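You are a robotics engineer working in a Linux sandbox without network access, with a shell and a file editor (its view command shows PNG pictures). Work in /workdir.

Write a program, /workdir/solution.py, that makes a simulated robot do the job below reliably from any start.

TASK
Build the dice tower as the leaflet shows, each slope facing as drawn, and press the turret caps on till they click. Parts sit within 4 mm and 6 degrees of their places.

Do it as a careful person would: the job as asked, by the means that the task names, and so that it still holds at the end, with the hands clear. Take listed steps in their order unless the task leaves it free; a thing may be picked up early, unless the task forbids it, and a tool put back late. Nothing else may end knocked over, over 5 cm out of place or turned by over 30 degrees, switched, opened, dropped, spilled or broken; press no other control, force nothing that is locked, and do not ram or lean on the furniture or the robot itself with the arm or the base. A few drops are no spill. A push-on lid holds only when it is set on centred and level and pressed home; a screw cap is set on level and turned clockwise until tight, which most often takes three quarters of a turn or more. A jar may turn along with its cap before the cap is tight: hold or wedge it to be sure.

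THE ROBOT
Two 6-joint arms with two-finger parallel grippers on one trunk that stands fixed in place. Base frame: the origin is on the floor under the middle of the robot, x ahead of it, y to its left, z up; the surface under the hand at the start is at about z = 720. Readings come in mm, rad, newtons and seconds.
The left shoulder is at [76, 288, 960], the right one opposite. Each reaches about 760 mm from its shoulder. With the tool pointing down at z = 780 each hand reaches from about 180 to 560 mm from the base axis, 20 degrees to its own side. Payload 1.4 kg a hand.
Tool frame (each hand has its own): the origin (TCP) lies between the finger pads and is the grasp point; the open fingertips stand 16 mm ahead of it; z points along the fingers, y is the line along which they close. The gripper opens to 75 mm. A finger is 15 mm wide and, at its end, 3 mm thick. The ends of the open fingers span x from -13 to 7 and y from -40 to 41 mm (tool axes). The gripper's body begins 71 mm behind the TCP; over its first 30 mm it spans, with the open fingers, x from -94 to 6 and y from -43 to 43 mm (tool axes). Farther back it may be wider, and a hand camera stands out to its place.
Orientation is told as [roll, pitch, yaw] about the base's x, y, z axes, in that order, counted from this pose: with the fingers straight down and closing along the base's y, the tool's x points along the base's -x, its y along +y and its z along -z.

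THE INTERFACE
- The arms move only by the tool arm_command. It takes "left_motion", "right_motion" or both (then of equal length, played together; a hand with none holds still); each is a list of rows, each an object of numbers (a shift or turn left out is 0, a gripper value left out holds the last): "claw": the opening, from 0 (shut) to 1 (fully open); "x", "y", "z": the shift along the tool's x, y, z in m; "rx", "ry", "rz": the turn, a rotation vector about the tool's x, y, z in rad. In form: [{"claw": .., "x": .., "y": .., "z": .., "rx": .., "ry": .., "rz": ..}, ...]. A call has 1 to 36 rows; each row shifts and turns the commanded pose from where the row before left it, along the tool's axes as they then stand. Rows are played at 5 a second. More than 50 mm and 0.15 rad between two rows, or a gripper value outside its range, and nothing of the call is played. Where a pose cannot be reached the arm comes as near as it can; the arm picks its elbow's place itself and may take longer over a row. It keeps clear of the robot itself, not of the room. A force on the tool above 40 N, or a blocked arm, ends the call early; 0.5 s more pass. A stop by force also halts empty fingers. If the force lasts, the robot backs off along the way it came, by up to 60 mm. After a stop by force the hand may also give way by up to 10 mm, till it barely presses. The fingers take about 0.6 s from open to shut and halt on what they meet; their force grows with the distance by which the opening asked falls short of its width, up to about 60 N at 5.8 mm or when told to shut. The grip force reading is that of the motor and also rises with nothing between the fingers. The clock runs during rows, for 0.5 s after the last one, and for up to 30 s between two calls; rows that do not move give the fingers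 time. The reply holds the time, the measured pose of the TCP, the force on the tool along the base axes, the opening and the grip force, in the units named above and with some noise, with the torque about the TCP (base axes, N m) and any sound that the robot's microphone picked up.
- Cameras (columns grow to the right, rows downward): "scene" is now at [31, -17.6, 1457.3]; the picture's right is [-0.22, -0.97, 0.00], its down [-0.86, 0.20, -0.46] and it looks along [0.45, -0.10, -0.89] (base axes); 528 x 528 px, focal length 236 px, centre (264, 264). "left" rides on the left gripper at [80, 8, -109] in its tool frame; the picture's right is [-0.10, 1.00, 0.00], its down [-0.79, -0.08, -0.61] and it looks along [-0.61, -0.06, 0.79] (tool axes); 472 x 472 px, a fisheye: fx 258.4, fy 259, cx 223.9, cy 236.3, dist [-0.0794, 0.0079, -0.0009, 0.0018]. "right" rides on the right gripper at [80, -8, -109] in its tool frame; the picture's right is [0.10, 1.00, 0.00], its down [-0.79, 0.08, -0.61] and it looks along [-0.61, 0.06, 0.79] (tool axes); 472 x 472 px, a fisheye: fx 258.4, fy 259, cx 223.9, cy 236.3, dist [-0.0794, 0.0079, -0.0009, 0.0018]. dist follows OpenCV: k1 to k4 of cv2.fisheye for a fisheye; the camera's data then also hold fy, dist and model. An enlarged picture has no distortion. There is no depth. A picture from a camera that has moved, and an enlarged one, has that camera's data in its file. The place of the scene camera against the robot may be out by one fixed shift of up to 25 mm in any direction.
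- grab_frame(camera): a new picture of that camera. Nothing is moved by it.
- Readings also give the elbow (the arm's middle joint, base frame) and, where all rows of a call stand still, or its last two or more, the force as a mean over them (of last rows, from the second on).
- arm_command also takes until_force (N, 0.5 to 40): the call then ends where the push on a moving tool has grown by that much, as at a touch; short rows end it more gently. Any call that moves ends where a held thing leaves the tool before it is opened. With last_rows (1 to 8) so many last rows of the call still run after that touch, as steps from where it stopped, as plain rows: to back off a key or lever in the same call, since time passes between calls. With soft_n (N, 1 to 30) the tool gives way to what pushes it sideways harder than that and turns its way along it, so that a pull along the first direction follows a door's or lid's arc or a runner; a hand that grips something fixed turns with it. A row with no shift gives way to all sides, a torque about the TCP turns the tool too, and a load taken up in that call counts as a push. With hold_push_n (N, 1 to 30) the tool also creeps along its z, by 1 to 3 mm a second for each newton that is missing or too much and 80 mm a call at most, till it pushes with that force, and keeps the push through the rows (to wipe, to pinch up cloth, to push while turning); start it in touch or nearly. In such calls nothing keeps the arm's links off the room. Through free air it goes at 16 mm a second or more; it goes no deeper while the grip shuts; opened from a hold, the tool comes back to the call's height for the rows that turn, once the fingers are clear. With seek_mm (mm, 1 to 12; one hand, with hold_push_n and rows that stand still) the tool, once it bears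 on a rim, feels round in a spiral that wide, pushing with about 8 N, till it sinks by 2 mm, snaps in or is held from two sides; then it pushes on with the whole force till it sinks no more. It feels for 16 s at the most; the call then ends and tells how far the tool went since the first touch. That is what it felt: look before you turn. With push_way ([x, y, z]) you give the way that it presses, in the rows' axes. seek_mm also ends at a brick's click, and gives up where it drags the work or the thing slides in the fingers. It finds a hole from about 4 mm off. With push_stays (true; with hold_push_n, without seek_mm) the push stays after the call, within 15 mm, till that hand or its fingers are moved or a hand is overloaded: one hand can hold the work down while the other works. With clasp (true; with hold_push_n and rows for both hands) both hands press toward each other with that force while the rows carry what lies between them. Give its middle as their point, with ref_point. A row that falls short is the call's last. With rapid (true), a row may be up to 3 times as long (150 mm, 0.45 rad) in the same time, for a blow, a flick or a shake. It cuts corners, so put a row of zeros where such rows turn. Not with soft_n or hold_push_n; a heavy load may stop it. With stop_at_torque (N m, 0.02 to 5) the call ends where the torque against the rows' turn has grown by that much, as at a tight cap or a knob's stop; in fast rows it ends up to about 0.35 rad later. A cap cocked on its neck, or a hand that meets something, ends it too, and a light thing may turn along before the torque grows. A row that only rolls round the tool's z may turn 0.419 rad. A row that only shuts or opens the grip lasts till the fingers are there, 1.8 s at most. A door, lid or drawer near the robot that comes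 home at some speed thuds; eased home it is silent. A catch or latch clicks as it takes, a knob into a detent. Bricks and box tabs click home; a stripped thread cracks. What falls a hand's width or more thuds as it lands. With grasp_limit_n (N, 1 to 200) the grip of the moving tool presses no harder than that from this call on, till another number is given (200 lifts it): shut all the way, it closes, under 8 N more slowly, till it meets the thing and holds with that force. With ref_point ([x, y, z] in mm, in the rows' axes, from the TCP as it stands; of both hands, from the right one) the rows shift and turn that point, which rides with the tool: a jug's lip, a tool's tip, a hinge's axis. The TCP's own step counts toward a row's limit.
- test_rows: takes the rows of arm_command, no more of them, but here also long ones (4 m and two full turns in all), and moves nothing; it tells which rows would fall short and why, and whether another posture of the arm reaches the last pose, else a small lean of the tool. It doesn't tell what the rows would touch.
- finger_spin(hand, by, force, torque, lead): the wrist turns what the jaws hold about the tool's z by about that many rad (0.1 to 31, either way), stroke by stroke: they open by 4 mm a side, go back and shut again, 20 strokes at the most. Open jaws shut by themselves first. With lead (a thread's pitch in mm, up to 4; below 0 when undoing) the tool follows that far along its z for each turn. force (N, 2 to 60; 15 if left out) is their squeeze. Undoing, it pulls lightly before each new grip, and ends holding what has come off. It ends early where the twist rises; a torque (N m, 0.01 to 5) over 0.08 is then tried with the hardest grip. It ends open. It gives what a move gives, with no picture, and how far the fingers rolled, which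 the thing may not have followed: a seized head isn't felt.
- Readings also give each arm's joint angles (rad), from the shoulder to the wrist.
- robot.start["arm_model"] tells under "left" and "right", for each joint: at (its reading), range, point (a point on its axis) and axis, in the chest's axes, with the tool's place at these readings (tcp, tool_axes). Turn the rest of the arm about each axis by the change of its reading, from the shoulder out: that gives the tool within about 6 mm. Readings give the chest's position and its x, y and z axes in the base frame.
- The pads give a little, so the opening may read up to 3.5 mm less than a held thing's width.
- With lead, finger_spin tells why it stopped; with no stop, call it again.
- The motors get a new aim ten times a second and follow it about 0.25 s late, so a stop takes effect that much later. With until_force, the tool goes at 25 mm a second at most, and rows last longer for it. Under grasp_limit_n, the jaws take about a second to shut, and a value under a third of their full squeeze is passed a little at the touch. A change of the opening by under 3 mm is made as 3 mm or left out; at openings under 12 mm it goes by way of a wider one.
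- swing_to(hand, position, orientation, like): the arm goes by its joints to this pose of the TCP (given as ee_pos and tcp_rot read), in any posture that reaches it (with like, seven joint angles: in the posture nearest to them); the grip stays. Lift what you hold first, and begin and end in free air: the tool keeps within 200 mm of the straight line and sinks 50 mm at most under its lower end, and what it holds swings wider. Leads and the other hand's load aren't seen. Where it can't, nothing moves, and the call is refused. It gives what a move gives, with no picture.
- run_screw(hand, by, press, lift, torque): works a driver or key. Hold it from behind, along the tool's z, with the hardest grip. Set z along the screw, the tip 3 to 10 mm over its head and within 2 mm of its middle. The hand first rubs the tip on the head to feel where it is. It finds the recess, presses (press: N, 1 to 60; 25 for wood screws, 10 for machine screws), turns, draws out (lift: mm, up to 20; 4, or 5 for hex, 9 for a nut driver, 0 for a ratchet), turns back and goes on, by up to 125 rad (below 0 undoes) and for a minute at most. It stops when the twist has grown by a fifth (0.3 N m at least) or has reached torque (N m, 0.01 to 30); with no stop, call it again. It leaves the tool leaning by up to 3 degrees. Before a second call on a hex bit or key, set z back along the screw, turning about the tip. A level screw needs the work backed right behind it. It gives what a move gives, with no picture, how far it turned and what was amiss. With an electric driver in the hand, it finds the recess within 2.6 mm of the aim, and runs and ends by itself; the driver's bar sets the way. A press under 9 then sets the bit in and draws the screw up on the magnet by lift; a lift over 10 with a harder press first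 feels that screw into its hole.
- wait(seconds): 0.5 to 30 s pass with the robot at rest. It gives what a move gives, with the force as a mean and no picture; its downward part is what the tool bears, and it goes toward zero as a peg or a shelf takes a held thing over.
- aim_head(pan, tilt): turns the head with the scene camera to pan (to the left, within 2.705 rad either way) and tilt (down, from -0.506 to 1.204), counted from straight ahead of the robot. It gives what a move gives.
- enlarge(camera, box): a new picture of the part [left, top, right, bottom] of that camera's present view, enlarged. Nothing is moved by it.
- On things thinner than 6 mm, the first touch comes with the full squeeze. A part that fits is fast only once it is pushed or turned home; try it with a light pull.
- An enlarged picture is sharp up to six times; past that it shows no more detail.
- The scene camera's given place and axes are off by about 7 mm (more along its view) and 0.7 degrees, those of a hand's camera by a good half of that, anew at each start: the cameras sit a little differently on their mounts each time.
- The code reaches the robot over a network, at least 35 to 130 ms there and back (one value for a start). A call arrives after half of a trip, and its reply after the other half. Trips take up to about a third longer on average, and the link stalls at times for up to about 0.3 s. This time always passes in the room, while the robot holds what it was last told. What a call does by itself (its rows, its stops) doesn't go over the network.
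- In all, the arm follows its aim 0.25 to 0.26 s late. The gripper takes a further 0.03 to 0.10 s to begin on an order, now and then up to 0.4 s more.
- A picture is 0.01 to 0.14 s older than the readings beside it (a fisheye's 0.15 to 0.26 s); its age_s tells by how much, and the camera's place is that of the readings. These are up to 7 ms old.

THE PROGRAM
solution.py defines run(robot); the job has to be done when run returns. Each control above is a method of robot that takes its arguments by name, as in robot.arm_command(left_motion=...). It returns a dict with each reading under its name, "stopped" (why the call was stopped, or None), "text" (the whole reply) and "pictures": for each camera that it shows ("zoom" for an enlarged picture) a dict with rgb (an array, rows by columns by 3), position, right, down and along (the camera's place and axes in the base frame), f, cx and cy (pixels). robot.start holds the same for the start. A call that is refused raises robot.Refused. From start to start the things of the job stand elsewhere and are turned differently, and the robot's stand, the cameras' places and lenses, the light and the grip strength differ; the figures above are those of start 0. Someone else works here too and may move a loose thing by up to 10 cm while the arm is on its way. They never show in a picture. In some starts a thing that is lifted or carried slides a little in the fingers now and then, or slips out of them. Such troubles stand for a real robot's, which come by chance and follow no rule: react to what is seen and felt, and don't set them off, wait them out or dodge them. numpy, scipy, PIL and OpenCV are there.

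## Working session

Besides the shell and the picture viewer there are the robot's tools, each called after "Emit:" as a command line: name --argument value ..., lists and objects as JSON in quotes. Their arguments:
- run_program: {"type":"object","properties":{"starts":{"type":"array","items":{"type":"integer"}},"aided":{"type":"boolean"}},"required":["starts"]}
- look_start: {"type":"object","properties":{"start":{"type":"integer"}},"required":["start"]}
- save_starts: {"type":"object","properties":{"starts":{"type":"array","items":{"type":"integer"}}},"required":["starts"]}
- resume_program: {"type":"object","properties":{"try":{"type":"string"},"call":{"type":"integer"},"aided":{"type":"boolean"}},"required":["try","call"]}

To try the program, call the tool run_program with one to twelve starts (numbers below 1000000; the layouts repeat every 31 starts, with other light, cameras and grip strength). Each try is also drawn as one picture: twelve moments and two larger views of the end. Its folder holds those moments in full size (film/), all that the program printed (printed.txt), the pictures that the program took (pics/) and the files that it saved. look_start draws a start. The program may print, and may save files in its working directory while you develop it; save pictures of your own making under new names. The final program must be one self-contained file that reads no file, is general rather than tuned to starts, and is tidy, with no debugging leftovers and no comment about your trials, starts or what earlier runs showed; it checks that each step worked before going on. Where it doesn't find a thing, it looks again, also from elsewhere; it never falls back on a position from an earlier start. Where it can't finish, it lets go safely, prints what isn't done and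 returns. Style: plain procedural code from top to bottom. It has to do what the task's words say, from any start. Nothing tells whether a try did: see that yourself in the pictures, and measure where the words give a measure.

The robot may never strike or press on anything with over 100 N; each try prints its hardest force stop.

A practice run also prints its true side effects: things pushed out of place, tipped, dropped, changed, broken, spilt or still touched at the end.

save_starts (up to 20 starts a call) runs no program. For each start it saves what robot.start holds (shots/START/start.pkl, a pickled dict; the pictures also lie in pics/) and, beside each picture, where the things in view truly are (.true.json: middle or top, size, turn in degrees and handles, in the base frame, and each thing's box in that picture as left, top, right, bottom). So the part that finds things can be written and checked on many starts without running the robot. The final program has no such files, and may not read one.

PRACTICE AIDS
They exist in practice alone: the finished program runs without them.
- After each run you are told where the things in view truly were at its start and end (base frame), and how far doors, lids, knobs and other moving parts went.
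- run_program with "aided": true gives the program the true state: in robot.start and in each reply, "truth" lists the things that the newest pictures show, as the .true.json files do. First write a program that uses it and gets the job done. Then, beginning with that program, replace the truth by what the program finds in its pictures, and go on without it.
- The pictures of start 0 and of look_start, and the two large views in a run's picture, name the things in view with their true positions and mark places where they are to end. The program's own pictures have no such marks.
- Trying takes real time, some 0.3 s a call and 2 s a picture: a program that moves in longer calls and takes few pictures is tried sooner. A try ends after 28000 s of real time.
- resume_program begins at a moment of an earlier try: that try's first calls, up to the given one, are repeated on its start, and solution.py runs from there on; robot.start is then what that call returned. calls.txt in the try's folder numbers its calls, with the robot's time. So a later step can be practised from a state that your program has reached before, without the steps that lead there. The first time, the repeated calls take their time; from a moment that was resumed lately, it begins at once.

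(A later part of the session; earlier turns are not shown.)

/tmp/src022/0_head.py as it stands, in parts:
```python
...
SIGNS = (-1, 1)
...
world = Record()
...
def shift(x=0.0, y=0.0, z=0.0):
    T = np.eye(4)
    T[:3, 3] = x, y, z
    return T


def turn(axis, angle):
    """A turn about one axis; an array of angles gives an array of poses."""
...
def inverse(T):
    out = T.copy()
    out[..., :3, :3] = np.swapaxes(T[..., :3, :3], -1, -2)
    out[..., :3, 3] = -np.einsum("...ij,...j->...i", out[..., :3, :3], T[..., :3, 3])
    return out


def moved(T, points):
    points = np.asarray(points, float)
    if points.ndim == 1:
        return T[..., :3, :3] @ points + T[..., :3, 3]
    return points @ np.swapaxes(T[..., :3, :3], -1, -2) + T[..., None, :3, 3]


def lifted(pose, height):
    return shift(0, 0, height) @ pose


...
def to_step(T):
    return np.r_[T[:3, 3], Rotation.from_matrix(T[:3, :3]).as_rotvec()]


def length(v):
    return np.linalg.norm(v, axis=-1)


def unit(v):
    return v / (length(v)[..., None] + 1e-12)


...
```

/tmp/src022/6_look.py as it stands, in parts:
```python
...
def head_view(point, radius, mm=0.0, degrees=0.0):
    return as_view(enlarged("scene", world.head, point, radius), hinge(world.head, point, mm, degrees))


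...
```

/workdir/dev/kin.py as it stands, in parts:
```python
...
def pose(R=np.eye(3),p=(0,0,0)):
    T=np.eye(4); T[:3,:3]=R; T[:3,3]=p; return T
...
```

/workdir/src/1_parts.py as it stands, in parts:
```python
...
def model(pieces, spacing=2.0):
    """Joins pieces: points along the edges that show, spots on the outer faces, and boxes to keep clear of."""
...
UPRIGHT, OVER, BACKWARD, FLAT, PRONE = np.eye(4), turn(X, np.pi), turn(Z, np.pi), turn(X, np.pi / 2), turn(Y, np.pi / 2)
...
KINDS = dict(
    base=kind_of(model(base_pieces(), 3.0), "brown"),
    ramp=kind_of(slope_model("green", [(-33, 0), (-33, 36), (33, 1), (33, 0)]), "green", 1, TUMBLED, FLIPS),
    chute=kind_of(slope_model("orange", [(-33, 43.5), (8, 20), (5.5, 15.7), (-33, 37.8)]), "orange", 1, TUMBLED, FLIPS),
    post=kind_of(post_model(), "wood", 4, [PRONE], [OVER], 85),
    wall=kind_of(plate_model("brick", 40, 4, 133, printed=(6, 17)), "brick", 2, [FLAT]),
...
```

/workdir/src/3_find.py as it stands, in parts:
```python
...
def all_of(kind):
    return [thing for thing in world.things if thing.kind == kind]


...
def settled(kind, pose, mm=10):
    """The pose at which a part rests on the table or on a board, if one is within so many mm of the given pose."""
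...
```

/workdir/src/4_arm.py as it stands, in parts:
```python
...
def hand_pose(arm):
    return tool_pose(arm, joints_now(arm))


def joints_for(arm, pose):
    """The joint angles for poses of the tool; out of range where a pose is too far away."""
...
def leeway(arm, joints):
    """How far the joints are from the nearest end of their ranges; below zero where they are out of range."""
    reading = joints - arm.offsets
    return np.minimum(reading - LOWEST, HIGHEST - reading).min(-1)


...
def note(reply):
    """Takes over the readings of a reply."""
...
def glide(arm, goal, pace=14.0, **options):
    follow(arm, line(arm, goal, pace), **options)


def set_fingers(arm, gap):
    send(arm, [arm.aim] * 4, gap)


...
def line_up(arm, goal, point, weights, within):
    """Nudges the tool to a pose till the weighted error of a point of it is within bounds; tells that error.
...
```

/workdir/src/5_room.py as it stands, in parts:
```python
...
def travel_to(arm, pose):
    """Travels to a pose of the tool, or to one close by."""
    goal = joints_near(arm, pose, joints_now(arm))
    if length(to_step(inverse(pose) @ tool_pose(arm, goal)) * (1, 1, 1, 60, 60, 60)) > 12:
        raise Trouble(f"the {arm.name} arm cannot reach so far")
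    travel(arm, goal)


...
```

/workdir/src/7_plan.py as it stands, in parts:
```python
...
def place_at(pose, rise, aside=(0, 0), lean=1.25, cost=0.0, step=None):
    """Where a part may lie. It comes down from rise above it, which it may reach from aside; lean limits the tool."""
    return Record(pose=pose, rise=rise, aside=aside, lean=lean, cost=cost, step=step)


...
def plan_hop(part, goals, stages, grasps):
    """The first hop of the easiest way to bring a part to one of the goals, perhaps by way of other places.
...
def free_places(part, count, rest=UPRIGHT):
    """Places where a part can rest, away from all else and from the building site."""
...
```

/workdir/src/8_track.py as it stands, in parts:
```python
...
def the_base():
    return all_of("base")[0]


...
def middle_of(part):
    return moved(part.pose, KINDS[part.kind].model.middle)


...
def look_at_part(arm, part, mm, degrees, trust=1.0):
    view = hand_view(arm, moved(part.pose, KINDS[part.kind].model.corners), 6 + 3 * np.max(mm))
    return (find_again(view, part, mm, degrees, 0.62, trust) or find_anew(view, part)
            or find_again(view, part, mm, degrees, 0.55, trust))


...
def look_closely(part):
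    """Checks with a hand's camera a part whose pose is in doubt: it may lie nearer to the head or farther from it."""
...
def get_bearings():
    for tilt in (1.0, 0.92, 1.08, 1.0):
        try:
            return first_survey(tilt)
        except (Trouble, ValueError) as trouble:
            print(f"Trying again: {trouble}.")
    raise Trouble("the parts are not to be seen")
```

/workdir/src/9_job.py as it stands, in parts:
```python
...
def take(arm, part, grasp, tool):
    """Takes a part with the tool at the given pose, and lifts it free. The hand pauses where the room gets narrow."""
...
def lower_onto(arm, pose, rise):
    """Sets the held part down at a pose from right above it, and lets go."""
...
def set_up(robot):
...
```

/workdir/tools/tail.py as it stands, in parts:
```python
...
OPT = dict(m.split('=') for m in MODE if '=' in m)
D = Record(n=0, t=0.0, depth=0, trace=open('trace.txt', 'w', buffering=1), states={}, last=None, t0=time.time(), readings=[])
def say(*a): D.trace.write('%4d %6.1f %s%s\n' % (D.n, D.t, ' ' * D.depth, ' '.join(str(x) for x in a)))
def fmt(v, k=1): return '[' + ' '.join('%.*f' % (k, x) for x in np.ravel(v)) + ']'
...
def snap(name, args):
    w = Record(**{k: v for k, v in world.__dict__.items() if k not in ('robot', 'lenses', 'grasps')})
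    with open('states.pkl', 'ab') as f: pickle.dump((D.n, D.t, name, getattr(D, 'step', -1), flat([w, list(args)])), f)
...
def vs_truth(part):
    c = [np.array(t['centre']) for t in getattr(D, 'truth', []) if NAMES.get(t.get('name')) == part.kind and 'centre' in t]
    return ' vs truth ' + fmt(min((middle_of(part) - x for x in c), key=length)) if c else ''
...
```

```bash
cd /workdir; cat src/2_vision.py; cat tools/tail.py; cat tools/s; cat tools/rp.py; cat tools/sol.py; cat tools/ed.py; cat tools/build.py
```

```text
# ---------------------------------------------------------------- fitting models to pictures

def link(pose, mm=0.0, degrees=0.0):
    """A pose that a fit may change, with its doubt along and about its own axes."""
    return Record(pose=pose.copy(), doubt=np.r_[np.ones(3) * mm, np.radians(np.ones(3) * degrees)])


def hinge(pose, point, mm, degrees, axes=np.eye(4)):
    """A chain for a pose that is in doubt about a given point, along and about the axes of the room or of another pose."""
    frame = shift(*point - axes[:3, 3]) @ axes
    return [link(frame, mm, degrees), link(inverse(frame) @ pose)]


def chained(chain):
    T = np.eye(4)
    for part in chain:
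        T = T @ part.pose
    return T


def body(shape, chain):
    return Record(model=shape, chain=chain)


def camera_pose(picture):
    u, _, v = np.linalg.svd(np.array([picture["right"], picture["down"], picture["along"]]).T)
    T = shift(*picture["position"])
    T[:3, :3] = u @ v
    return T


def as_view(picture, chain):
    light = cv2.GaussianBlur(picture["rgb"].astype(np.float32) ** 1.5 / 16, (0, 0), 0.7)
    return Record(rgb=picture["rgb"], light=light, chain=chain, far=None, f=picture["f"],
                  centre=np.array([picture["cx"], picture["cy"]]) - 0.5, size=np.array(light.shape[1::-1]))


def pixels(view, points):
    """Where points, given in the camera's frame, lie in an enlarged picture."""
    return view.centre + view.f * points[..., :2] / np.maximum(points[..., 2:], 1e-3)


def hidden(solids, eyes, points):
    """Which of the points have one of the solids between them and the eye. A solid around the eye doesn't count."""
    hit = np.zeros(len(points), bool)
    reach, ray = length(eyes - points), unit(eyes - points)
    for piece in solids:
        middle = piece.points.mean(0)
        radius = length(piece.points - middle).max()
        ahead = ((middle - points) * ray).sum(1)
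        i = np.flatnonzero(~hit & (length(middle - points) ** 2 - ahead ** 2 < radius ** 2) & (ahead > -radius))
        if len(i):
            rate = ray[i] @ piece.planes[:, :3].T
            t = -(points[i] @ piece.planes[:, :3].T + piece.planes[:, 3] + 0.15) / np.where(np.abs(rate) < 1e-9, 1e-9, rate)
            enter, leave = np.where(rate <= -1e-9, t, 0).max(1), np.where(rate > -1e-9, t, 1e9).min(1)
            hit[i] = (np.maximum(enter, 0) < leave) & (leave < reach[i])
    return hit


def facing_edges(shape, eyes):
    ray = unit(eyes[..., None, :] - shape.edges)
    left, right = (ray * shape.left).sum(-1), (ray * shape.right).sum(-1)
    across = np.abs((ray * shape.along).sum(-1)) < 0.985
    return np.where(shape.smooth, left * right < 0, np.maximum(left, right) > 0.02) & across


def in_sight(view, thing, points, i, screens):
    """Those of the thing's points, numbered i, that lie in the picture with nothing in front of them."""
    pose, camera = chained(thing.chain), chained(view.chain)
    u = pixels(view, moved(inverse(camera) @ pose, points[i]))
    i = i[((u > 4) & (u < view.size - 5)).all(1)]
    for screen in screens:
        if len(i):
            into = inverse(chained(screen.chain))
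            i = i[~hidden(screen.model.solids, moved(into, camera[:3, 3]), moved(into @ pose, points[i]))]
    return i


def seen_edges(view, thing, screens):
    eye = moved(inverse(chained(thing.chain)), chained(view.chain)[:3, 3])
    return in_sight(view, thing, thing.model.edges, np.flatnonzero(facing_edges(thing.model, eye)), screens)


def trace(view, thing, i):
    """Edge points in the picture: pixels, normals, places before the camera, and pixels along the normal per mm."""
    into = inverse(chained(view.chain)) @ chained(thing.chain)
    places = moved(into, thing.model.edges[i])
    u = pixels(view, places)
    slope = np.stack([pixels(view, places + 0.01 * axis) - u for axis in np.eye(3)], -1) * 100
    way = unit(np.einsum("nij,nj->ni", slope, thing.model.along[i] @ into[:3, :3].T))
    normal = np.c_[-way[:, 1], way[:, 0]]
    return u, normal, places, np.einsum("nij,ni->nj", slope, normal)


def nearest_edge(view, u, normal, reach):
    """How many pixels along its normal each point is from a step in colour, and how strong that is."""
    offsets = np.arange(-2 * reach - 1, 2 * reach + 2) * 0.5
    strip = 0
    for aside in (-1.5, 0, 1.5):
        p = ((u + aside * normal[:, ::-1] * (1, -1))[:, None] + normal[:, None] * offsets[:, None]).astype(np.float32)
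        strip = strip + cv2.remap(view.light, p[..., 0], p[..., 1], cv2.INTER_LINEAR, borderMode=cv2.BORDER_REPLICATE)
    step = length((strip[:, 2:] - strip[:, :-2]) / (strip.mean(1, keepdims=True) + 60))
    peak = (step[:, 1:-1] >= step[:, :-2]) & (step[:, 1:-1] > step[:, 2:])
    k = np.argmax(peak * np.sqrt(np.minimum(step[:, 1:-1], 0.25)) * np.exp(-(offsets[2:-2] / reach) ** 2), axis=1)
    row = np.arange(len(u))
    a, b, c = step[row, k], step[row, k + 1], step[row, k + 2]
    return offsets[k + 2] + 0.25 * np.clip((a - c) / np.minimum(a - 2 * b + c, -1e-6), -1, 1), b * peak[row, k]


def fit(views, bodies, screens=(), reaches=(6, 4, 3, 3, 2, 2)):
    """Moves all links in doubt till model edges lie on picture edges, and notes on each body how well they do."""
    chains = [item.chain for item in [*views, *bodies]]
    links = list({id(part): part for chain in chains for part in chain if part.doubt.any()}.values())
    column = {id(part): 6 * k for k, part in enumerate(links)}
    first = [inverse(part.pose) for part in links]
    prior = np.concatenate([1 / np.maximum(part.doubt, 1e-5) ** 2 for part in links])
    for thing in bodies:
        thing.agree, thing.count = 0.0, 0
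    for number, reach in enumerate(reaches):
        if number in (0, len(reaches) // 2):
            pairs = [(view, k, seen_edges(view, thing, [*bodies, *screens])) for view in views for k, thing in enumerate(bodies)]
        found = []
        for view, k, i in pairs:
            if len(i):
                u, normal, places, gain = trace(view, bodies[k], i)
                camera = chained(view.chain)
                places, gain, rows = moved(camera, places), gain @ camera[:3, :3].T, np.zeros((len(i), len(prior)))
                for sign, chain in ((1, bodies[k].chain), (-1, view.chain)):
                    for depth, part in enumerate(chain):
                        if id(part) in column:
                            frame = chained(chain[:depth + 1])
                            local, at = gain @ frame[:3, :3], column[id(part)]
                            rows[:, at:at + 6] += sign * np.c_[local, np.cross(moved(inverse(frame), places), local)]
                found.append((rows, *nearest_edge(view, u, normal, reach), np.full(len(i), k), length(gain)))
        if not found:
            return
        rows, miss, strength, owner, scale = map(np.concatenate, zip(*found))
        used = np.concatenate([to_step(before @ part.pose) for before, part in zip(first, links)])
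        change = np.zeros(len(prior))
        for width in (0.6, 0.35, 0.25):
            weight = np.clip((strength - 0.015) / 0.08, 0, 1) / (1 + ((miss - rows @ change) / (width * reach)) ** 2) ** 2
            change = np.linalg.solve(rows.T @ (rows * weight[:, None]) + np.diag(prior), rows.T @ (weight * miss) - prior * used)
        for part in links:
            part.pose = part.pose @ from_step(change[column[id(part)]:][:6])
    good = (np.abs(miss - rows @ change) < np.maximum(0.9, 0.12 * scale)) & (strength > 0.03)
    for k, thing in enumerate(bodies):
        thing.count = (owner == k).sum()
        thing.agree = good[owner == k].sum() / max(thing.count, 1)


def edge_distances(view):
    """For each of eight directions, how far (in quarter pixels) every pixel is from an edge that runs that way."""
    if view.far is None:
        level = cv2.GaussianBlur(np.log(view.light + 20), (0, 0), 0.7)
        gx, gy = cv2.Sobel(level, cv2.CV_32F, 1, 0), cv2.Sobel(level, cv2.CV_32F, 0, 1)
        xx, xy, yy = (np.einsum("ijk,ijk->ij", a, b) for a, b in ((gx, gx), (gx, gy), (gy, gy)))
        way, size = 0.5 * np.arctan2(2 * xy, xx - yy), 125 * np.sqrt(xx + yy)
        edge = cv2.Canny((size * np.cos(way)).astype(np.int16), (size * np.sin(way)).astype(np.int16), 25, 45, L2gradient=True)
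        rows, columns = np.nonzero(edge)
        view.far = np.empty((8, *edge.shape), np.uint8)
        for k in range(8):
            alike, free = np.cos(2 * way[rows, columns] - k * np.pi / 4) > 0.8, np.ones_like(edge)
            free[rows[alike], columns[alike]] = 0
            view.far[k] = np.minimum(cv2.distanceTransform(free, cv2.DIST_L2, 3) * 4, 255)
    return view.far


def direction_number(normal):
    return np.round(np.arctan2(normal[..., 1], normal[..., 0]) * 8 / np.pi).astype(int) % 8


def edge_worth(width):
    return (1 / (1 + (np.arange(256) / 4 / width) ** 2)).astype(np.float32)


def search(views, bodies, loose, screens=(), count=3000):
    """Moves one link, anywhere within its doubt, to where the most model edges lie near picture edges."""
    dice, found = np.random.default_rng(0), []
    for (number, view), thing in product(enumerate(views), bodies):
        on_body, on_view = ([part is loose for part in item.chain] for item in (thing, view))
        i = seen_edges(view, thing, [*bodies, *screens]) if any(on_body) != any(on_view) else []
        if len(i):
            sign, chain = (1, thing.chain[:on_body.index(True) + 1]) if any(on_body) else (-1, view.chain[:on_view.index(True) + 1])
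            u, normal, places, _ = trace(view, thing, i)
            into = inverse(chained(view.chain)) @ chained(chain)
            local = moved(inverse(into), places)
            motions = [*np.eye(3), *(np.cross(axis, local) for axis in np.eye(3))]
            slope = np.stack([pixels(view, moved(into, local + sign * 1e-4 * motion)) - u for motion in motions], -1) * 1e4
            found.append((u, slope * loose.doubt, direction_number(normal), np.full(len(i), number)))
    if not found:
        return
    u, slope, direction, owner = map(np.concatenate, zip(*found))
    some = dice.permutation(len(u))[:240]
    u, slope, direction, owner = u[some], slope[some], direction[some], owner[some]

    def score(trials, width):
        total = 0
        for number, view in enumerate(views):
            i = owner == number
            p = (slope[i] @ trials.T + u[i, :, None] + 0.5).astype(np.int32).clip(0, view.size[:, None] - 1)
            total = total + edge_worth(width)[edge_distances(view)[direction[i, None], p[:, 1], p[:, 0]]].sum(0)
        return total / len(u) - 0.004 * (trials ** 2).sum(1)

    gain = np.einsum("nij,nik->jk", slope, slope) / len(u)
    trials = np.vstack([np.zeros(6), dice.normal(size=(count, 6))])
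    for width in np.geomspace(max(np.sqrt(np.trace(gain)) / 5, 2), 1.2, 6):
        best = trials[np.argsort(-score(trials, width))[:count // 30]]
        jitter = np.linalg.cholesky(np.linalg.inv(gain / (0.6 * width) ** 2 + 6 * np.eye(6)))
        trials = np.vstack([best, np.repeat(best, 14, 0) + dice.normal(size=(14 * len(best), 6)) @ jitter.T])
    loose.pose = loose.pose @ from_step(trials[score(trials, 1.2).argmax()] * loose.doubt)
import pickle, time, traceback, os
OPT = dict(m.split('=') for m in MODE if '=' in m)
D = Record(n=0, t=0.0, depth=0, trace=open('trace.txt', 'w', buffering=1), states={}, last=None, t0=time.time(), readings=[])
def say(*a): D.trace.write('%4d %6.1f %s%s\n' % (D.n, D.t, ' ' * D.depth, ' '.join(str(x) for x in a)))
def fmt(v, k=1): return '[' + ' '.join('%.*f' % (k, x) for x in np.ravel(v)) + ']'
class Logged:
    def __init__(self, robot): self.robot = robot; self.start = robot.start; self.Refused = robot.Refused
    def __getattr__(self, name):
        def call(**kw):
            r = getattr(self.robot, name)(**kw); D.n += 1
            if 'time' in r:
                D.t = r['time']; D.last = r
                D.readings.append((D.n, name, {k: v for k, v in r.items() if k not in ('pictures', 'text', 'truth')}, [a.aim for a in getattr(world, 'arms', [])]))
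                odd = {k: v for k, v in r.items() if not k.startswith(('left', 'right', 'chest', 'head', 'time', 'text', 'pictures', 'truth', 'stops')) and v is not None}
                odd.update({i: l for i, l in enumerate(r['text'].split('\n')) if not l.startswith(('left_', 'right_', 'chest', 'head', 'time')) and 'joints allow' not in l and 'so far' not in l and l.strip() and l not in getattr(D, 'told', ())})
                D.told = getattr(D, 'told', set()) | {l for l in odd.values() if isinstance(l, str) and not any(w in l for w in ('click', 'thud', 'sound', 'stop'))}
                if odd: say('!!', str(odd)[:200])
            if r.get('truth'): D.truth = r['truth']; D.readings.append((D.n, 'truth', D.truth, None))
            return r
        return call
def state(*extra):
    return pickle.dumps((D.n, {k: v for k, v in world.__dict__.items() if k not in ('robot', 'lenses', 'grasps')}, extra))
def flat(x):
    if isinstance(x, Record): return ('R', {k: flat(v) for k, v in x.__dict__.items()}, id(x))
    if isinstance(x, (list, tuple)): return ('L' if isinstance(x, list) else 'T', [flat(v) for v in x])
    return ('V', x)
def unflat(x, seen):
    if x[0] == 'R':
        if x[2] not in seen: seen[x[2]] = Record(); seen[x[2]].__dict__.update({k: unflat(v, seen) for k, v in x[1].items()})
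        return seen[x[2]]
    if x[0] in 'LT': return (list if x[0] == 'L' else tuple)(unflat(v, seen) for v in x[1])
    return x[1]
def snap(name, args):
    w = Record(**{k: v for k, v in world.__dict__.items() if k not in ('robot', 'lenses', 'grasps')})
    with open('states.pkl', 'ab') as f: pickle.dump((D.n, D.t, name, getattr(D, 'step', -1), flat([w, list(args)])), f)
def brief(x):
    if isinstance(x, Record):
        if hasattr(x, 'side'): return x.name
        if hasattr(x, 'failures'): return '%s@%s' % (x.kind, fmt([*x.pose[:3, 3], np.degrees(heading(x.pose)), np.degrees(np.arccos(min(x.pose[2, 2], 1)))], 0))
        if hasattr(x, 'entries'): return 'step%d' % [i for i, s in enumerate(STEPS) if s.kind == x.kind and np.allclose(s.seat, x.seat)][0]
        if hasattr(x, 'aside'): return 'place%s' % fmt([*x.pose[:3, 3], np.degrees(heading(x.pose))], 0)
        if hasattr(x, 'width'): return 'grasp%s' % fmt([*moved(x.pose, (0, 0, PAD)), x.width], 0)
        return ''
    if isinstance(x, np.ndarray) and x.shape == (4, 4): return 'T%s' % fmt([*x[:3, 3], np.degrees(np.arccos(np.clip(-x[2, 2], -1, 1)))], 0)
    if isinstance(x, (float, np.floating)): return '%.2f' % x
    if isinstance(x, (bool, np.bool_, int, str)): return str(x)
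    if isinstance(x, tuple): return ' '.join(brief(v) for v in x)
    return ''
def hook(name, before=True, after=None, keep=False):
    inner = globals()[name]
    def outer(*a, **k):
        if name == 'do_step': D.step = STEPS.index(open_steps()[0])
        if keep: snap(name, a)
        if before: say(name, brief(a), D.step if name == 'do_step' else '')
        D.depth += 1; t0 = time.process_time(); n0 = D.n; p0 = [x.pose.copy() for x in a if hasattr(x, 'failures')]
        try: r = inner(*a, **k)
        except (Trouble, Replan, ValueError) as e:
            if not hasattr(e, 'told'): e.told = True; say('RAISE', name, repr(e), traceback.format_exc() if isinstance(e, ValueError) else '')
            raise
        finally: D.depth -= 1
        told = after and after(r, a, Record(cpu=time.process_time() - t0, calls=D.n - n0, p0=p0))
        if told not in (None, ''): say('=', name, told)
        return r
    globals()[name] = outer
def change(a, b): s = to_step(inverse(a) @ b); return fmt(b[:3, 3] - a[:3, 3]) + fmt(np.degrees(a[:3, :3] @ s[3:]))
for name in ('take', 'set_down', 'build_in', 'survey', 'back_off', 'hunt', 'look_closely', 'put_back', 'check_seat', 'find_tower', 'let_go', 'post_watch', 'hover_at', 'first_survey'): hook(name, keep=name in ('survey', 'post_watch', 'hunt', 'look_closely', 'drag', 'check_seat'))
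hook('do_step', keep=True)
hook('plan_hop', False, lambda r, a, i: 'None ' + brief(a[0]) if r is None else brief(r) + ' q' + fmt(joints_for(r[0], r[2]), 2) + fmt(joints_for(r[0], r[4]), 2) + ' cpu %.1f' % i.cpu, True)
hook('line_up', False, lambda r, a, i: '%.2f in %d' % (r, i.calls))
hook('lower_to', True, lambda r, a, i: '%s h %.1f' % (r, height_over(a[1], a[0].held)))
hook('push_on', False, lambda r, a, i: fmt(a[1]) + ' z %.1f F' % hand_pose(a[0])[2, 3] + fmt(D.last[a[0].name + '_contact_force']) + (' h %.1f' % height_over(open_steps()[0], a[0].held) if a[0].held else ''))
hook('enter', False, lambda r, a, i: '%s h %.1f' % (r, height_over(a[1], a[0].held)))
_jiggle = jiggle
def jiggle(arm, step, down, aside, *more):
    c = KINDS[step.kind].model.corners; h = height_over(step, arm.held); _jiggle(arm, step, down, aside, *more)
    say('= jiggle', down, aside, 'h %.1f -> %.1f top %.1f' % (h, height_over(step, arm.held), height_over(step, arm.held, c[c[:, 2] == 0])), 'off', fmt((inverse(entry_pose(step, arm.held, 0)) @ arm.held.pose)[:2, 3]))
hook('set_fingers', False, lambda r, a, i: '%.1f -> %.1f' % (a[1], a[0].gap))
hook('route', False, lambda r, a, i: '%s %d cpu %.1f' % (a[0].name, len(r), i.cpu))
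hook('sight_base', False, lambda r, a, i: bool(r))
hook('calibrate_arms', False, lambda r, a, i: ' '.join(fmt(x.offsets * 1e3, 0) for x in world.arms))
hook('search_table', False, lambda r, a, i: ' '.join(brief(t) for t in loose_parts()) + ' cpu %.1f' % i.cpu)
_identify, _fit, _follow = identify, fit, follow
def identify(*a, **k):
    r = _identify(*a, **k); D.q = getattr(D, 'q', [])[-1:] + [r[1]]; return r
def fit(views, bodies, *a, **k):
    _fit(views, bodies, *a, **k); D.fit = ' '.join('%.0f/%d' % (b.agree * 100, b.count) for b in bodies)
def follow(arm, path, *a, **k):
    r = _follow(arm, path, *a, **k)
    if OPT.get('moves'): say('.', arm.name, len(path), 'miss', fmt(hand_pose(arm)[:3, 3] - tool_pose(arm, np.array(path[-1]))[:3, 3]), fmt((joints_now(arm) - path[-1]) * 1e3, 0))
    return r
NAMES = {'dice tower base':'base','dice ramp':'ramp','dice chute':'chute','corner post':'post','wall panel':'wall','window panel':'window','gate panel':'gate','tower crown':'crown','end fence':'fence','turret cap':'cap'}
def vs_truth(part):
    c = [np.array(t['centre']) for t in getattr(D, 'truth', []) if NAMES.get(t.get('name')) == part.kind and 'centre' in t]
    return ' vs truth ' + fmt(min((middle_of(part) - x for x in c), key=length)) if c else ''
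hook('look_at_part', False, lambda r, a, i: '%s q %.2f %s tilt %.1f' % (r, D.q[-1], change(i.p0[0], a[1].pose), np.degrees(np.arccos(min(a[1].pose[2, 2], 1)))) + vs_truth(a[1]), True)
hook('find_in_fingers', False, lambda r, a, i: '%s q %.2f grip %s' % (r, D.q[-1], fmt(to_step(a[0].grip) * (1, 1, 1, 57.3, 57.3, 57.3))) + vs_truth(a[0].held), True)
hook('allow_for_sliding', False, lambda r, a, i: 'SLID ' + change(i.p0[0], a[1].pose) if length(i.p0[0][:3, 3] - a[1].pose[:3, 3]) > 1 else '')
hook('note_if_seated', False, lambda r, a, i: '%s %s' % (r, D.fit) if r or D.depth > 1 else '')
hook('look_at_work', False, lambda r, a, i: '%s d %s in base %s cpu %.1f' % (D.fit, change(i.p0[0], a[1].pose), fmt(to_step(inverse(the_base().pose) @ a[1].pose) * (1, 1, 1, 57.3, 57.3, 57.3)), i.cpu) + vs_truth(a[1]), True)
_run, _open_steps, _persist, _set_up, _get_bearings = run, open_steps, persist, set_up, get_bearings
D.order = eval('list(%s)' % OPT.get('steps', 'range(17)'))
def open_steps():
    left = _open_steps(); return [STEPS[k] for k in D.order if STEPS[k] in left]
def persist():
    try: _persist()
    except Trouble as e:
        if not OPT.get('skip') or open_steps()[0].kind not in ('fence', 'cap', *PANELS): raise
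        print('skipping', e); D.order.remove(STEPS.index(open_steps()[0]))
        for arm in world.arms: withdraw(arm)
def resumed(robot):
    folder, n = OPT['resume'].split(':'); folder = '/workdir/runs/' + folder
    world.lenses = pickle.load(open(folder + '/lenses.pkl', 'rb')); world.grasps = {kind: grasps_of(kind) for kind in HOLDS}; world.robot = robot
    with open(folder + '/states.pkl', 'rb') as f:
        while True:
            s = pickle.load(f)
            if s[0] == int(n) and s[2] == 'do_step': break
    world.__dict__.update(unflat(s[4], {})[0].__dict__); D.n, D.t = s[0], s[1]
    for part in built_in(): part.step = min(STEPS, key=lambda k: (k.kind != part.kind, length(k.seat[:3, 3] - part.seat[:3, 3])))
def set_up(robot):
    (resumed if 'resume' in OPT else _set_up)(robot); pickle.dump(world.lenses, open('lenses.pkl', 'wb'))
def get_bearings():
    if 'resume' not in OPT: _get_bearings()
#EXTRA
def run(robot):
    try: _run(Logged(robot))
    except Exception: print(traceback.format_exc()[-700:]); say(traceback.format_exc())
    finally:
        pickle.dump(D.readings, open('readings.pkl', 'wb')); print('calls', D.n, 'sim', D.t, 'real %.0f cpu %.0f' % (time.time() - D.t0, time.process_time()))
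#!/bin/bash
/workdir/tools/show $1 $2 $3 400 | sed 's/look_at_work .* \([0-9]*\/[0-9]*\) d /work \1 d /' | grep -v "set_fing\|back_off" | cut -c1-${4:-160}
"""rp.py run:n ... : replays the look whose result line in trace.txt has call number n"""
from sol import *
ims=[]
for item in sys.argv[1:]:
    run,n=item.split(':'); s=[s for s in states(run) if s[0]<int(n) and s[2].startswith(('look','find_in'))][-1]; args=restore(run,s); LAST.all=[]
    try: r=globals()[s[2]](*args)
    except Trouble as e: r=e
    print(item,s[2],r if not isinstance(r,tuple) else r[1],[' '.join('%.0f/%d'%(b.agree*100,b.count) for b in f[1]) for f in LAST.all]); ims+=overlays(max(LAST.all,key=lambda f:f[1][-1].agree))
mont(ims,'/workdir/v/a.png',3 if len(ims)!=4 else 2,520)
import os; os.environ['OPENBLAS_NUM_THREADS']='1'
import glob,pickle,time,sys,json
for _f in sorted(glob.glob('/workdir/src/[0-9]*.py')): exec(compile(open(_f).read(),_f,'exec'))
from mont import mont
np.set_printoptions(linewidth=200,suppress=True,precision=2)
def load(run): return {e['n']:e for e in pickle.load(open(f'/workdir/runs/{run}/log.pkl','rb'))}
def pic(e): return list(e['r']['pictures'].values())[0]
def draw(v,bodies,screens=(),scale=1,crop=None,im=None):
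    if im is None: im=cv2.resize(np.ascontiguousarray(v.rgb[:,:,::-1]),None,fx=scale,fy=scale,interpolation=cv2.INTER_CUBIC)
    U=[]
    for b in bodies:
        i=seen_edges(v,b,[*bodies,*screens])
        if not len(i): continue
        u,n,_,_=trace(v,b,i); d,s=nearest_edge(v,u,n,2); U.append(u)
        for p,dd,ss in zip((u+.5)*scale-.5,d,s):
            cv2.circle(im,(int(round(p[0]*8)),int(round(p[1]*8))),5,(0,255,0) if abs(dd)<0.9 and ss>0.03 else (255,0,255),-1,cv2.LINE_AA,3)
    if crop and U:
        U=np.vstack(U)*scale; lo=np.maximum(U.min(0)-crop,0).astype(int); hi=(U.max(0)+crop).astype(int); im=im[lo[1]:hi[1],lo[0]:hi[0]]
    return im
NAMES={'dice tower base':'base','dice ramp':'ramp','dice chute':'chute','corner post':'post','wall panel':'wall','window panel':'window','gate panel':'gate','tower crown':'crown','end fence':'fence','turret cap':'cap'}
def true_pose(t):
    k=NAMES[t['name']]; return k,shift(*t['centre'])@turn(Z,np.radians(t['yaw']))@shift(*-KINDS[k].model.middle)
def mosaic(L):
    T=[pic(e) for e in L.values() if e['tag']=='tile']; lo=np.min([(-t['cx'],-t['cy']) for t in T],0); hi=np.max([(528-t['cx'],528-t['cy']) for t in T],0)
    im=np.zeros((int(hi[1]-lo[1])+1,int(hi[0]-lo[0])+1,3),np.uint8)
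    for t in T:
        M=np.array([[1,0,-t['cx']-lo[0]],[0,1,-t['cy']-lo[1]]]); cv2.warpAffine(t['rgb'],M,im.shape[1::-1],im,cv2.INTER_CUBIC,cv2.BORDER_TRANSPARENT)
    return {**T[0],'rgb':im,'cx':-lo[0],'cy':-lo[1]}
def load_world(st):
    d=pickle.load(open(f'/workdir/shots/world{st}.pkl','rb')); world.__dict__.update(d); world.things=[new_thing(t.kind,t.pose) for t in d['things']]+[new_thing(k,shift(0,0,720)) for k in ('mast','trunk')]
    world.arms=[new_arm('left',1),new_arm('right',-1)]; world.dice=np.random.default_rng(0); world.mirages=[]; world.clicks=0
    for a in world.arms: a.reading=np.array([0.9*a.side,0.3,1.4,1.3,0,0]); a.mount=shift(80,8*a.side,-109)
    if not hasattr(world,'grasps'): world.grasps={k:grasps_of(k) for k in HOLDS}
def unflat(x, seen):
    if x[0] == 'R':
        if x[2] not in seen: seen[x[2]] = Record(); seen[x[2]].__dict__.update({k: unflat(v, seen) for k, v in x[1].items()})
        return seen[x[2]]
    if x[0] in 'LT': return (list if x[0] == 'L' else tuple)(unflat(v, seen) for v in x[1])
    return x[1]
def states(run):
    out=[]
    with open(f'/workdir/runs/{run}/states.pkl','rb') as f:
        while True:
            try: out.append(pickle.load(f))
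            except EOFError: return out
class Replay:
    def __init__(s,run,n): s.run=run; s.n=n
    def enlarge(s,**k):
        s.n+=1; return {'pictures':{'zoom':saved_pic(s.run,s.n)}}
def saved_pic(run,n):
    calls=[int(l.split()[0]) for l in open(f'/workdir/runs/{run}/calls.txt') if 'enlarge' in l]
    files=sorted(glob.glob(f'/workdir/runs/{run}/pics/*_zoom.png'),key=lambda f:int(os.path.basename(f).split('_')[0]))
    p=files[calls.index(n)-len(calls)][:-4]; c=json.load(open(p+'.json')); c['rgb']=cv2.imread(p+'.png')[:,:,::-1].copy(); return c
def restore(run,s):
    w,args=unflat(s[4],{}); world.__dict__.update(w.__dict__); world.robot=Replay(run,s[0]); world.lenses=pickle.load(open(f'/workdir/runs/{run}/lenses.pkl','rb'))
    if not hasattr(world,'grasps'): world.grasps={k:grasps_of(k) for k in HOLDS}
    return args
def state_at(run,n,name): return [s for s in states(run) if s[0]==n and s[2]==name][-1]
import builtins
LAST=Record(fit=None)
_fit0=fit
def fit(views,bodies,screens=(),*a,**k):
    _fit0(views,bodies,screens,*a,**k); LAST.fit=(views,bodies,screens); LAST.all=getattr(LAST,'all',[])[-30:]+[LAST.fit]
def overlays(f=None,scale=1.5):
    views,bodies,screens=f or LAST.fit; return [draw(v,bodies,screens,scale) for v in views]
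def sub(f,a,b,n=1):
    import glob
    f=glob.glob('/workdir/src/%s*.py'%f)[0] if len(f)<3 else f
    s=open(f).read(); assert s.count(a)>=1,(f,a); assert n==0 or s.count(a)==n,(f,a,s.count(a)); open(f,'w').write(s.replace(a,b))
def func(f,name,new):
    import glob,re
    f=glob.glob('/workdir/src/%s*.py'%f)[0]; s=open(f).read()
    m=re.search(r'^def %s\(.*?(?=^\S|\Z)'%name,s,re.S|re.M); m=re.search(r'^def %s\(.*?(?=\n\n\n|\n\Z)'%name,s,re.S|re.M); assert m,name
    s=s[:m.start()]+new.strip('\n')+s[m.end():] if new.strip() else s[:m.start()]+s[m.end()+3:]
    open(f,'w').write(s)
import glob,sys
def source(): return ''.join(open(f).read() for f in sorted(glob.glob('/workdir/src/[0-9]*.py')))
if __name__=='__main__':
    s=source()
    if len(sys.argv)>1: s+='\n\nMODE=%r\n'%sys.argv[1:]+open('/workdir/tools/tail.py').read().replace('#EXTRA',''.join(open('/workdir/tools/%s.py'%a[6:]).read() for a in sys.argv if a.startswith('extra=')))
    open('/workdir/solution.py','w').write(s); print(s.count('\n'),'lines')
```

```bash
cd /workdir; for d in runs/02[0-3]_*; do grep -n "left the tool\|leaves the tool\|thud" $d/trace.txt | while read l; do n=$(echo "$l" | cut -d: -f1); k=$(head -$n $d/trace.txt | grep " take " | tail -1 | cut -c1-90); echo "$(basename $d) $(echo "$l" | cut -d: -f2- | cut -c1-110) || $k"; done; done | cut -c1-250
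```

```text
020_start18   69  156.4   !! {'stopped': 'stopped in row 7 (right hand): the held thing left the tool; the commanded pose  ||   49  102.9  take right base@[553 -175 720 144 0] grasp[80 -57 20 10] T[521 -81 748 10] 
020_start18   70  157.2   RAISE set_down Trouble('the right arm did not get there (stopped in row 7 (right hand): the held ||   49  102.9  take right base@[553 -175 720 144 0] grasp[80 -57 20 10] T[521 -81 748 10] 
021_start12  122  319.7   !! {'stopped': 'stopped in row 9 (left hand): the held thing left the tool; the commanded pose i ||  104  285.6  take left ramp@[487 408 727 112 11] grasp[0 24 28 66] T[467 397 765 31] 
021_start12  123  320.5   RAISE build_in Trouble('the left arm did not get there (stopped in row 9 (left hand): the held t ||  104  285.6  take left ramp@[487 408 727 112 11] grasp[0 24 28 66] T[467 397 765 31] 
021_start18 1139 2315.0   !! {'stopped': 'stopped in row 7 (left hand): the held thing left the tool; the commanded pose i || 1125 2290.4  take left cap@[628 264 731 -23 90] grasp[-2 0 10 22] T[613 271 738 50] 
021_start18 1140 2315.8   RAISE set_down Trouble('the left arm did not get there (stopped in row 7 (left hand): the held t || 1125 2290.4  take left cap@[628 264 731 -23 90] grasp[-2 0 10 22] T[613 271 738 50] 
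021_start18 1160 2356.7   !! {'stopped': 'stopped in row 17 (left hand): the held thing left the tool; the commanded pose  || 1150 2334.1  take left cap@[572 226 731 121 90] grasp[-2 0 10 22] T[564 240 738 50] 
021_start18 1161 2357.5   RAISE set_down Trouble('the left arm did not get there (stopped in row 17 (left hand): the held  || 1150 2334.1  take left cap@[572 226 731 121 90] grasp[-2 0 10 22] T[564 240 738 50] 
021_start18 1197 2433.9   !! {'stopped': 'stopped in row 7 (left hand): the held thing left the tool; the commanded pose i || 1191 2413.6   RAISE take Replan() 
021_start18 1198 2434.7   RAISE set_down Trouble('the left arm did not get there (stopped in row 7 (left hand): the held t || 1191 2413.6   RAISE take Replan() 
021_start2  233  495.6   !! {'stopped': 'stopped in row 8 (left hand): the held thing left the tool; the commanded pose i ||  211  457.1  take left chute@[700 241 720 -22 0] grasp[0 0 26 58] T[694 243 751 50] 
021_start2  234  496.4   RAISE build_in Trouble('the left arm did not get there (stopped in row 8 (left hand): the held t ||  211  457.1  take left chute@[700 241 720 -22 0] grasp[0 0 26 58] T[694 243 751 50] 
021_start5  770 1479.6   !! {'stopped': 'stopped in row 7 (left hand): the held thing left the tool; the commanded pose i ||  761 1461.8  take left cap@[412 358 739 149 90] grasp[-2 0 8 22] T[420 354 750 0] 
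021_start5  771 1480.4   RAISE take Trouble('the left arm did not get there (stopped in row 7 (left hand): the held thing ||  771 1480.4   RAISE take Trouble('the left arm did not get there (stopped in row 7 (left h
021_start5 1019 1999.2    !! {'stopped': 'stopped in row 5 (left hand): the held thing left the tool; the commanded pose  ||  999 1953.8  take left cap@[354 466 731 -85 90] grasp[-2 0 10 22] T[352 481 739 40] 
021_start5 1020 2000.0    RAISE line_up Trouble('the left arm did not get there (stopped in row 5 (left hand): the held t ||  999 1953.8  take left cap@[354 466 731 -85 90] grasp[-2 0 10 22] T[352 481 739 40] 
021_start8  519  975.8   !! {'stopped': 'stopped in row 13 (right hand): the held thing left the tool; the commanded pose ||  508  955.2  take right window@[537 -400 728 -1 0] grasp[0 0 118 4] T[534 -400 854 20] 
021_start8  520  976.5   RAISE build_in Trouble('the right arm did not get there (stopped in row 13 (right hand): the hel ||  508  955.2  take right window@[537 -400 728 -1 0] grasp[0 0 118 4] T[534 -400 854 20] 
022_start12  351  762.0   !! {'stopped': 'stopped in row 31 (right hand): the held thing left the tool; the commanded pose ||  340  735.5  take right post@[249 -308 728 -2 0] grasp[0 0 120 18] T[249 -308 856 0] 
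022_start12  352  762.8   RAISE build_in Trouble('the right arm did not get there (stopped in row 31 (right hand): the hel ||  340  735.5  take right post@[249 -308 728 -2 0] grasp[0 0 120 18] T[249 -308 856 0] 
022_start2 2187 3605.5   !! {'stopped': 'stopped in row 7 (right hand): the held thing left the tool; the commanded pose  || 2171 3576.9  take right crown@[485 54 728 -1 0] grasp[0 52 22 12] T[481 2 758 20] 
022_start2 2188 3606.2   RAISE build_in Trouble('the right arm did not get there (stopped in row 7 (right hand): the held || 2171 3576.9  take right crown@[485 54 728 -1 0] grasp[0 52 22 12] T[481 2 758 20] 
022_start45  620 1195.2   !! {'stopped': 'stopped in row 7 (right hand): the held thing left the tool; the commanded pose  ||  607 1171.9  take right window@[526 -372 728 -13 0] grasp[0 0 118 4] T[524 -371 854 20] 
022_start45  621 1196.0   RAISE build_in Trouble('the right arm did not get there (stopped in row 7 (right hand): the held ||  607 1171.9  take right window@[526 -372 728 -13 0] grasp[0 0 118 4] T[524 -371 854 20] 
022_start50  783 1550.9   !! {'stopped': 'stopped in row 27 (right hand): the held thing left the tool; the commanded pose ||  761 1490.7  take right cap@[349 219 739 63 90] grasp[-2 0 10 22] T[341 204 746 50] 
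022_start50  784 1551.7   RAISE put_back Trouble('the right arm did not get there (stopped in row 27 (right hand): the hel ||  761 1490.7  take right cap@[349 219 739 63 90] grasp[-2 0 10 22] T[341 204 746 50] 
022_start50 1040 2084.9   !! {'stopped': 'stopped in row 20 (left hand): the held thing left the tool; the commanded pose  || 1030 2057.6  take left cap@[442 227 739 69 90] grasp[-2 0 10 22] T[437 213 747 40] 
022_start50 1041 2085.7   RAISE set_down Trouble('the left arm did not get there (stopped in row 20 (left hand): the held  || 1030 2057.6  take left cap@[442 227 739 69 90] grasp[-2 0 10 22] T[437 213 747 40] 
023_start2  494  842.1   !! {'stopped': 'stopped in row 14 (right hand): the held thing left the tool; the commanded pose ||  481  818.3  take right wall@[536 -505 728 4 0] grasp[0 0 127 4] T[532 -505 862 30] 
023_start2  495  842.9   RAISE build_in Trouble('the right arm did not get there (stopped in row 14 (right hand): the hel ||  481  818.3  take right wall@[536 -505 728 4 0] grasp[0 0 127 4] T[532 -505 862 30] 
023_start69  526  918.0   !! {'stopped': 'stopped in row 24 (right hand): the held thing left the tool; the commanded pose ||  514  893.7  take right wall@[475 -468 728 -5 0] grasp[0 0 127 4] T[471 -468 862 30] 
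023_start69  527  918.8   RAISE build_in Trouble('the right arm did not get there (stopped in row 24 (right hand): the hel ||  514  893.7  take right wall@[475 -468 728 -5 0] grasp[0 0 127 4] T[471 -468 862 30] 
```

```bash
cd /workdir; cat tools/show
```

```text
#!/bin/bash
# show RUN a b [width]
awk -v a=$2 -v b=$3 '$1>=a && $1<=b' /workdir/runs/$1/trace.txt | grep -v '^ *[0-9]* *[0-9.]* *\. ' | grep -v "joints allow" | grep -v "stops so far" | grep -v "= route" | sed 's/  */ /g; s/ cpu [0-9.]*//' | cut -c1-${4:-200}
```

```bash
cd /workdir; cp -r src /tmp/src_023; cat > tools/flat.py <<'EOF'
def lay_down(kind):
    part = all_of(kind)[0]; arm = world.arms[1]; world.site = the_base().pose
    places = free_places(part, 400, FLAT)
    place = min(places, key=lambda p: length(p.pose[:2, 3] - (420, -120)) + 100 * p.cost)
    mid = moved(place.pose, KINDS[kind].model.middle)
    stand = shift(mid[0], mid[1] - 60, mid[2] - 1) @ turn(X, -0.3)
    a, grasp, start, _, end = plan_hop(part, [place_at(stand, 55)], [], world.grasps[kind])
    take(a, part, grasp, start)
    travel_to(a, lifted(end, 55)); lower_onto(a, stand, 80)
    part.pose = shift(mid[0], mid[1] - 60, mid[2]) @ turn(X, -np.pi / 2)
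    world.robot.wait(seconds=1)
    look_closely(part)
    return part
def _run(robot):
    set_up(robot); get_bearings()
    if 'resume' not in OPT:
        lay_down('wall'); snap('do_step', []); print('resume at', D.n)
    part = [p for p in all_of('wall') if not p.racked][0]
    exec(open('/workdir/tools/trial.py').read(), globals(), dict(part=part))
EOF
cat > tools/trial.py <<'EOF'
def corner_trial(part, inset, limit, tilt=0):
    arm = world.arms[1]
    part.pose = settled(part.kind, part.pose, 5)
    grasps = []
    for sx, top in product(SIGNS, (0, 1)):
        out = unit(np.array([sx, 0, 2 * top - 1.0])); c = np.array([40 * sx, 0, 133 * top]) - out * inset
        up = np.array([0, np.sign(part.pose[2, 1]), 0])
        for s in SIGNS:
            T = shift(*c - up * 1.5); T[:3, 2] = -up; T[:3, 0] = s * out; T[:3, 1] = np.cross(T[:3, 2], T[:3, 0])
            grasps.append(T @ turn(Y, tilt) @ shift(0, 0, -16))
    g = max(grasps, key=lambda g: leeway(arm, joints_for(arm, part.pose @ g)) - 0.1 * abs(joints_for(arm, part.pose @ g)[5]))
    set_fingers(arm, min(2 * inset + 30, 75))
    travel_to(arm, lifted(part.pose @ g, 50)); look_at_part(arm, part, 4, 3); part.pose = settled(part.kind, part.pose, 5)
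    glide(arm, lifted(part.pose @ g, 8)); line_up(arm, lifted(part.pose @ g, 8), (0, 0, 16), np.diag([1, 1, .5, 50, 50, 50]), 1.2)
    glide(arm, lifted(hand_pose(arm), -13), 4, free=False)
    say('down', fmt(to_step(inverse(part.pose @ g) @ hand_pose(arm)) * (1, 1, 1, 57, 57, 57)), fmt(D.last['right_contact_force']))
    note(world.robot.arm_command(right_motion=[dict(claw=0.0)] + [{}] * 0, grasp_limit_n=limit))
    gaps = [arm.gap]
    for _ in range(2): note(world.robot.wait(seconds=1)); gaps.append(arm.gap)
    try:
        for _ in range(3):
            glide(arm, lifted(hand_pose(arm), 15), 5, free=False); gaps.append(arm.gap)
    except Trouble as e: say(e)
    head_view(middle_of(part), 130)
    print(inset, limit, tilt, 'gaps', fmt(gaps), vs_truth(part))
    note(world.robot.arm_command(right_motion=[dict(claw=1.0)], grasp_limit_n=200))
    glide(arm, lifted(hand_pose(arm), 50)); look_closely(part)
globals()['corner_trial'] = corner_trial
for inset, limit in ((18, 4), (18, 12), (18, 200)):
    corner_trial(part, inset, limit)
EOF
python3 tools/build.py dev=1 extra=flat
```

```text
2385 lines
```

Emit:
run_program --starts '[4]' --aided true

```text
start 4: the program ran to its end; ended at 102 s after 48 calls; force stops 0; side effects: none; picture: runs/024_start4/film.png
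truly, at the start (base frame, mm): dice tower base middle [434.0, -51.0, 792.0], turned -158.0 degrees; dice ramp middle [248.0, 14.0, 742.0], turned 90.0 degrees; dice chute middle [236.0, 390.0, 750.0], turned 147.0 degrees; dice chute middle [536.0, 117.0, 742.0], turned -56.0 degrees; corner post middle [254.0, -259.0, 813.0], turned -93.0 degrees; corner post middle [251.0, -314.0, 813.0], turned -93.0 degrees; corner post middle [248.0, -369.0, 813.0], turned -93.0 degrees; corner post middle [245.0, -424.0, 813.0], turned -93.0 degrees; wall panel middle [434.0, -270.0, 794.0], turned -3.0 degrees; wall panel middle [427.0, -379.0, 794.0], turned -3.0 degrees; gate panel middle [424.0, -434.0, 794.0], turned -3.0 degrees; window panel middle [431.0, -325.0, 794.0], turned -3.0 degrees; tower crown middle [288.0, 184.0, 741.0], turned -83.0 degrees; end fence middle [317.0, -303.0, 745.0], turned -93.0 degrees; turret cap middle [434.0, 109.0, 731.0], turned 99.0 degrees; turret cap middle [364.0, 324.0, 743.0], turned -93.0 degrees
truly, at the end (base frame, mm): dice tower base middle [434.0, -51.0, 792.0], turned -158.0 degrees; dice ramp middle [248.0, 14.0, 742.0], turned 90.0 degrees; dice chute middle [236.0, 390.0, 750.0], turned 147.0 degrees; dice chute middle [536.0, 117.0, 742.0], turned -56.0 degrees; corner post middle [254.0, -259.0, 813.0], turned -93.0 degrees; corner post middle [251.0, -314.0, 813.0], turned -93.0 degrees; corner post middle [248.0, -369.0, 813.0], turned -93.0 degrees; corner post middle [245.0, -424.0, 813.0], turned -93.0 degrees; wall panel middle [434.0, -270.0, 794.0], turned -3.0 degrees; wall panel middle [427.0, -379.0, 794.0], turned -3.0 degrees; gate panel middle [424.0, -434.0, 794.0], turned -3.0 degrees; window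 panel middle [431.0, -325.0, 794.0], turned -3.0 degrees; tower crown middle [288.0, 184.0, 741.0], turned -83.0 degrees; end fence middle [317.0, -303.0, 745.0], turned -93.0 degrees; turret cap middle [434.0, 109.0, 731.0], turned 99.0 degrees; turret cap middle [364.0, 324.0, 743.0], turned -93.0 degrees
Traceback (most recent call last):
  File "solution.py", line 2382, in run
    try: _run(Logged(robot))
         ~~~~^^^^^^^^^^^^^^^
  File "solution.py", line 2377, in _run
    lay_down('wall'); snap('do_step', []); print('resume at', D.n)
    ~~~~~~~~^^^^^^^^
  File "solution.py", line 2367, in lay_down
    a, grasp, start, _, end = plan_hop(part, [place_at(stand, 55)], [], world.grasps[kind])
    ^^^^^^^^^^^^^^^^^^^^^^^
TypeError: cannot unpack non-iterable NoneType object

calls 48 sim 101.7 real 104 cpu 28
```

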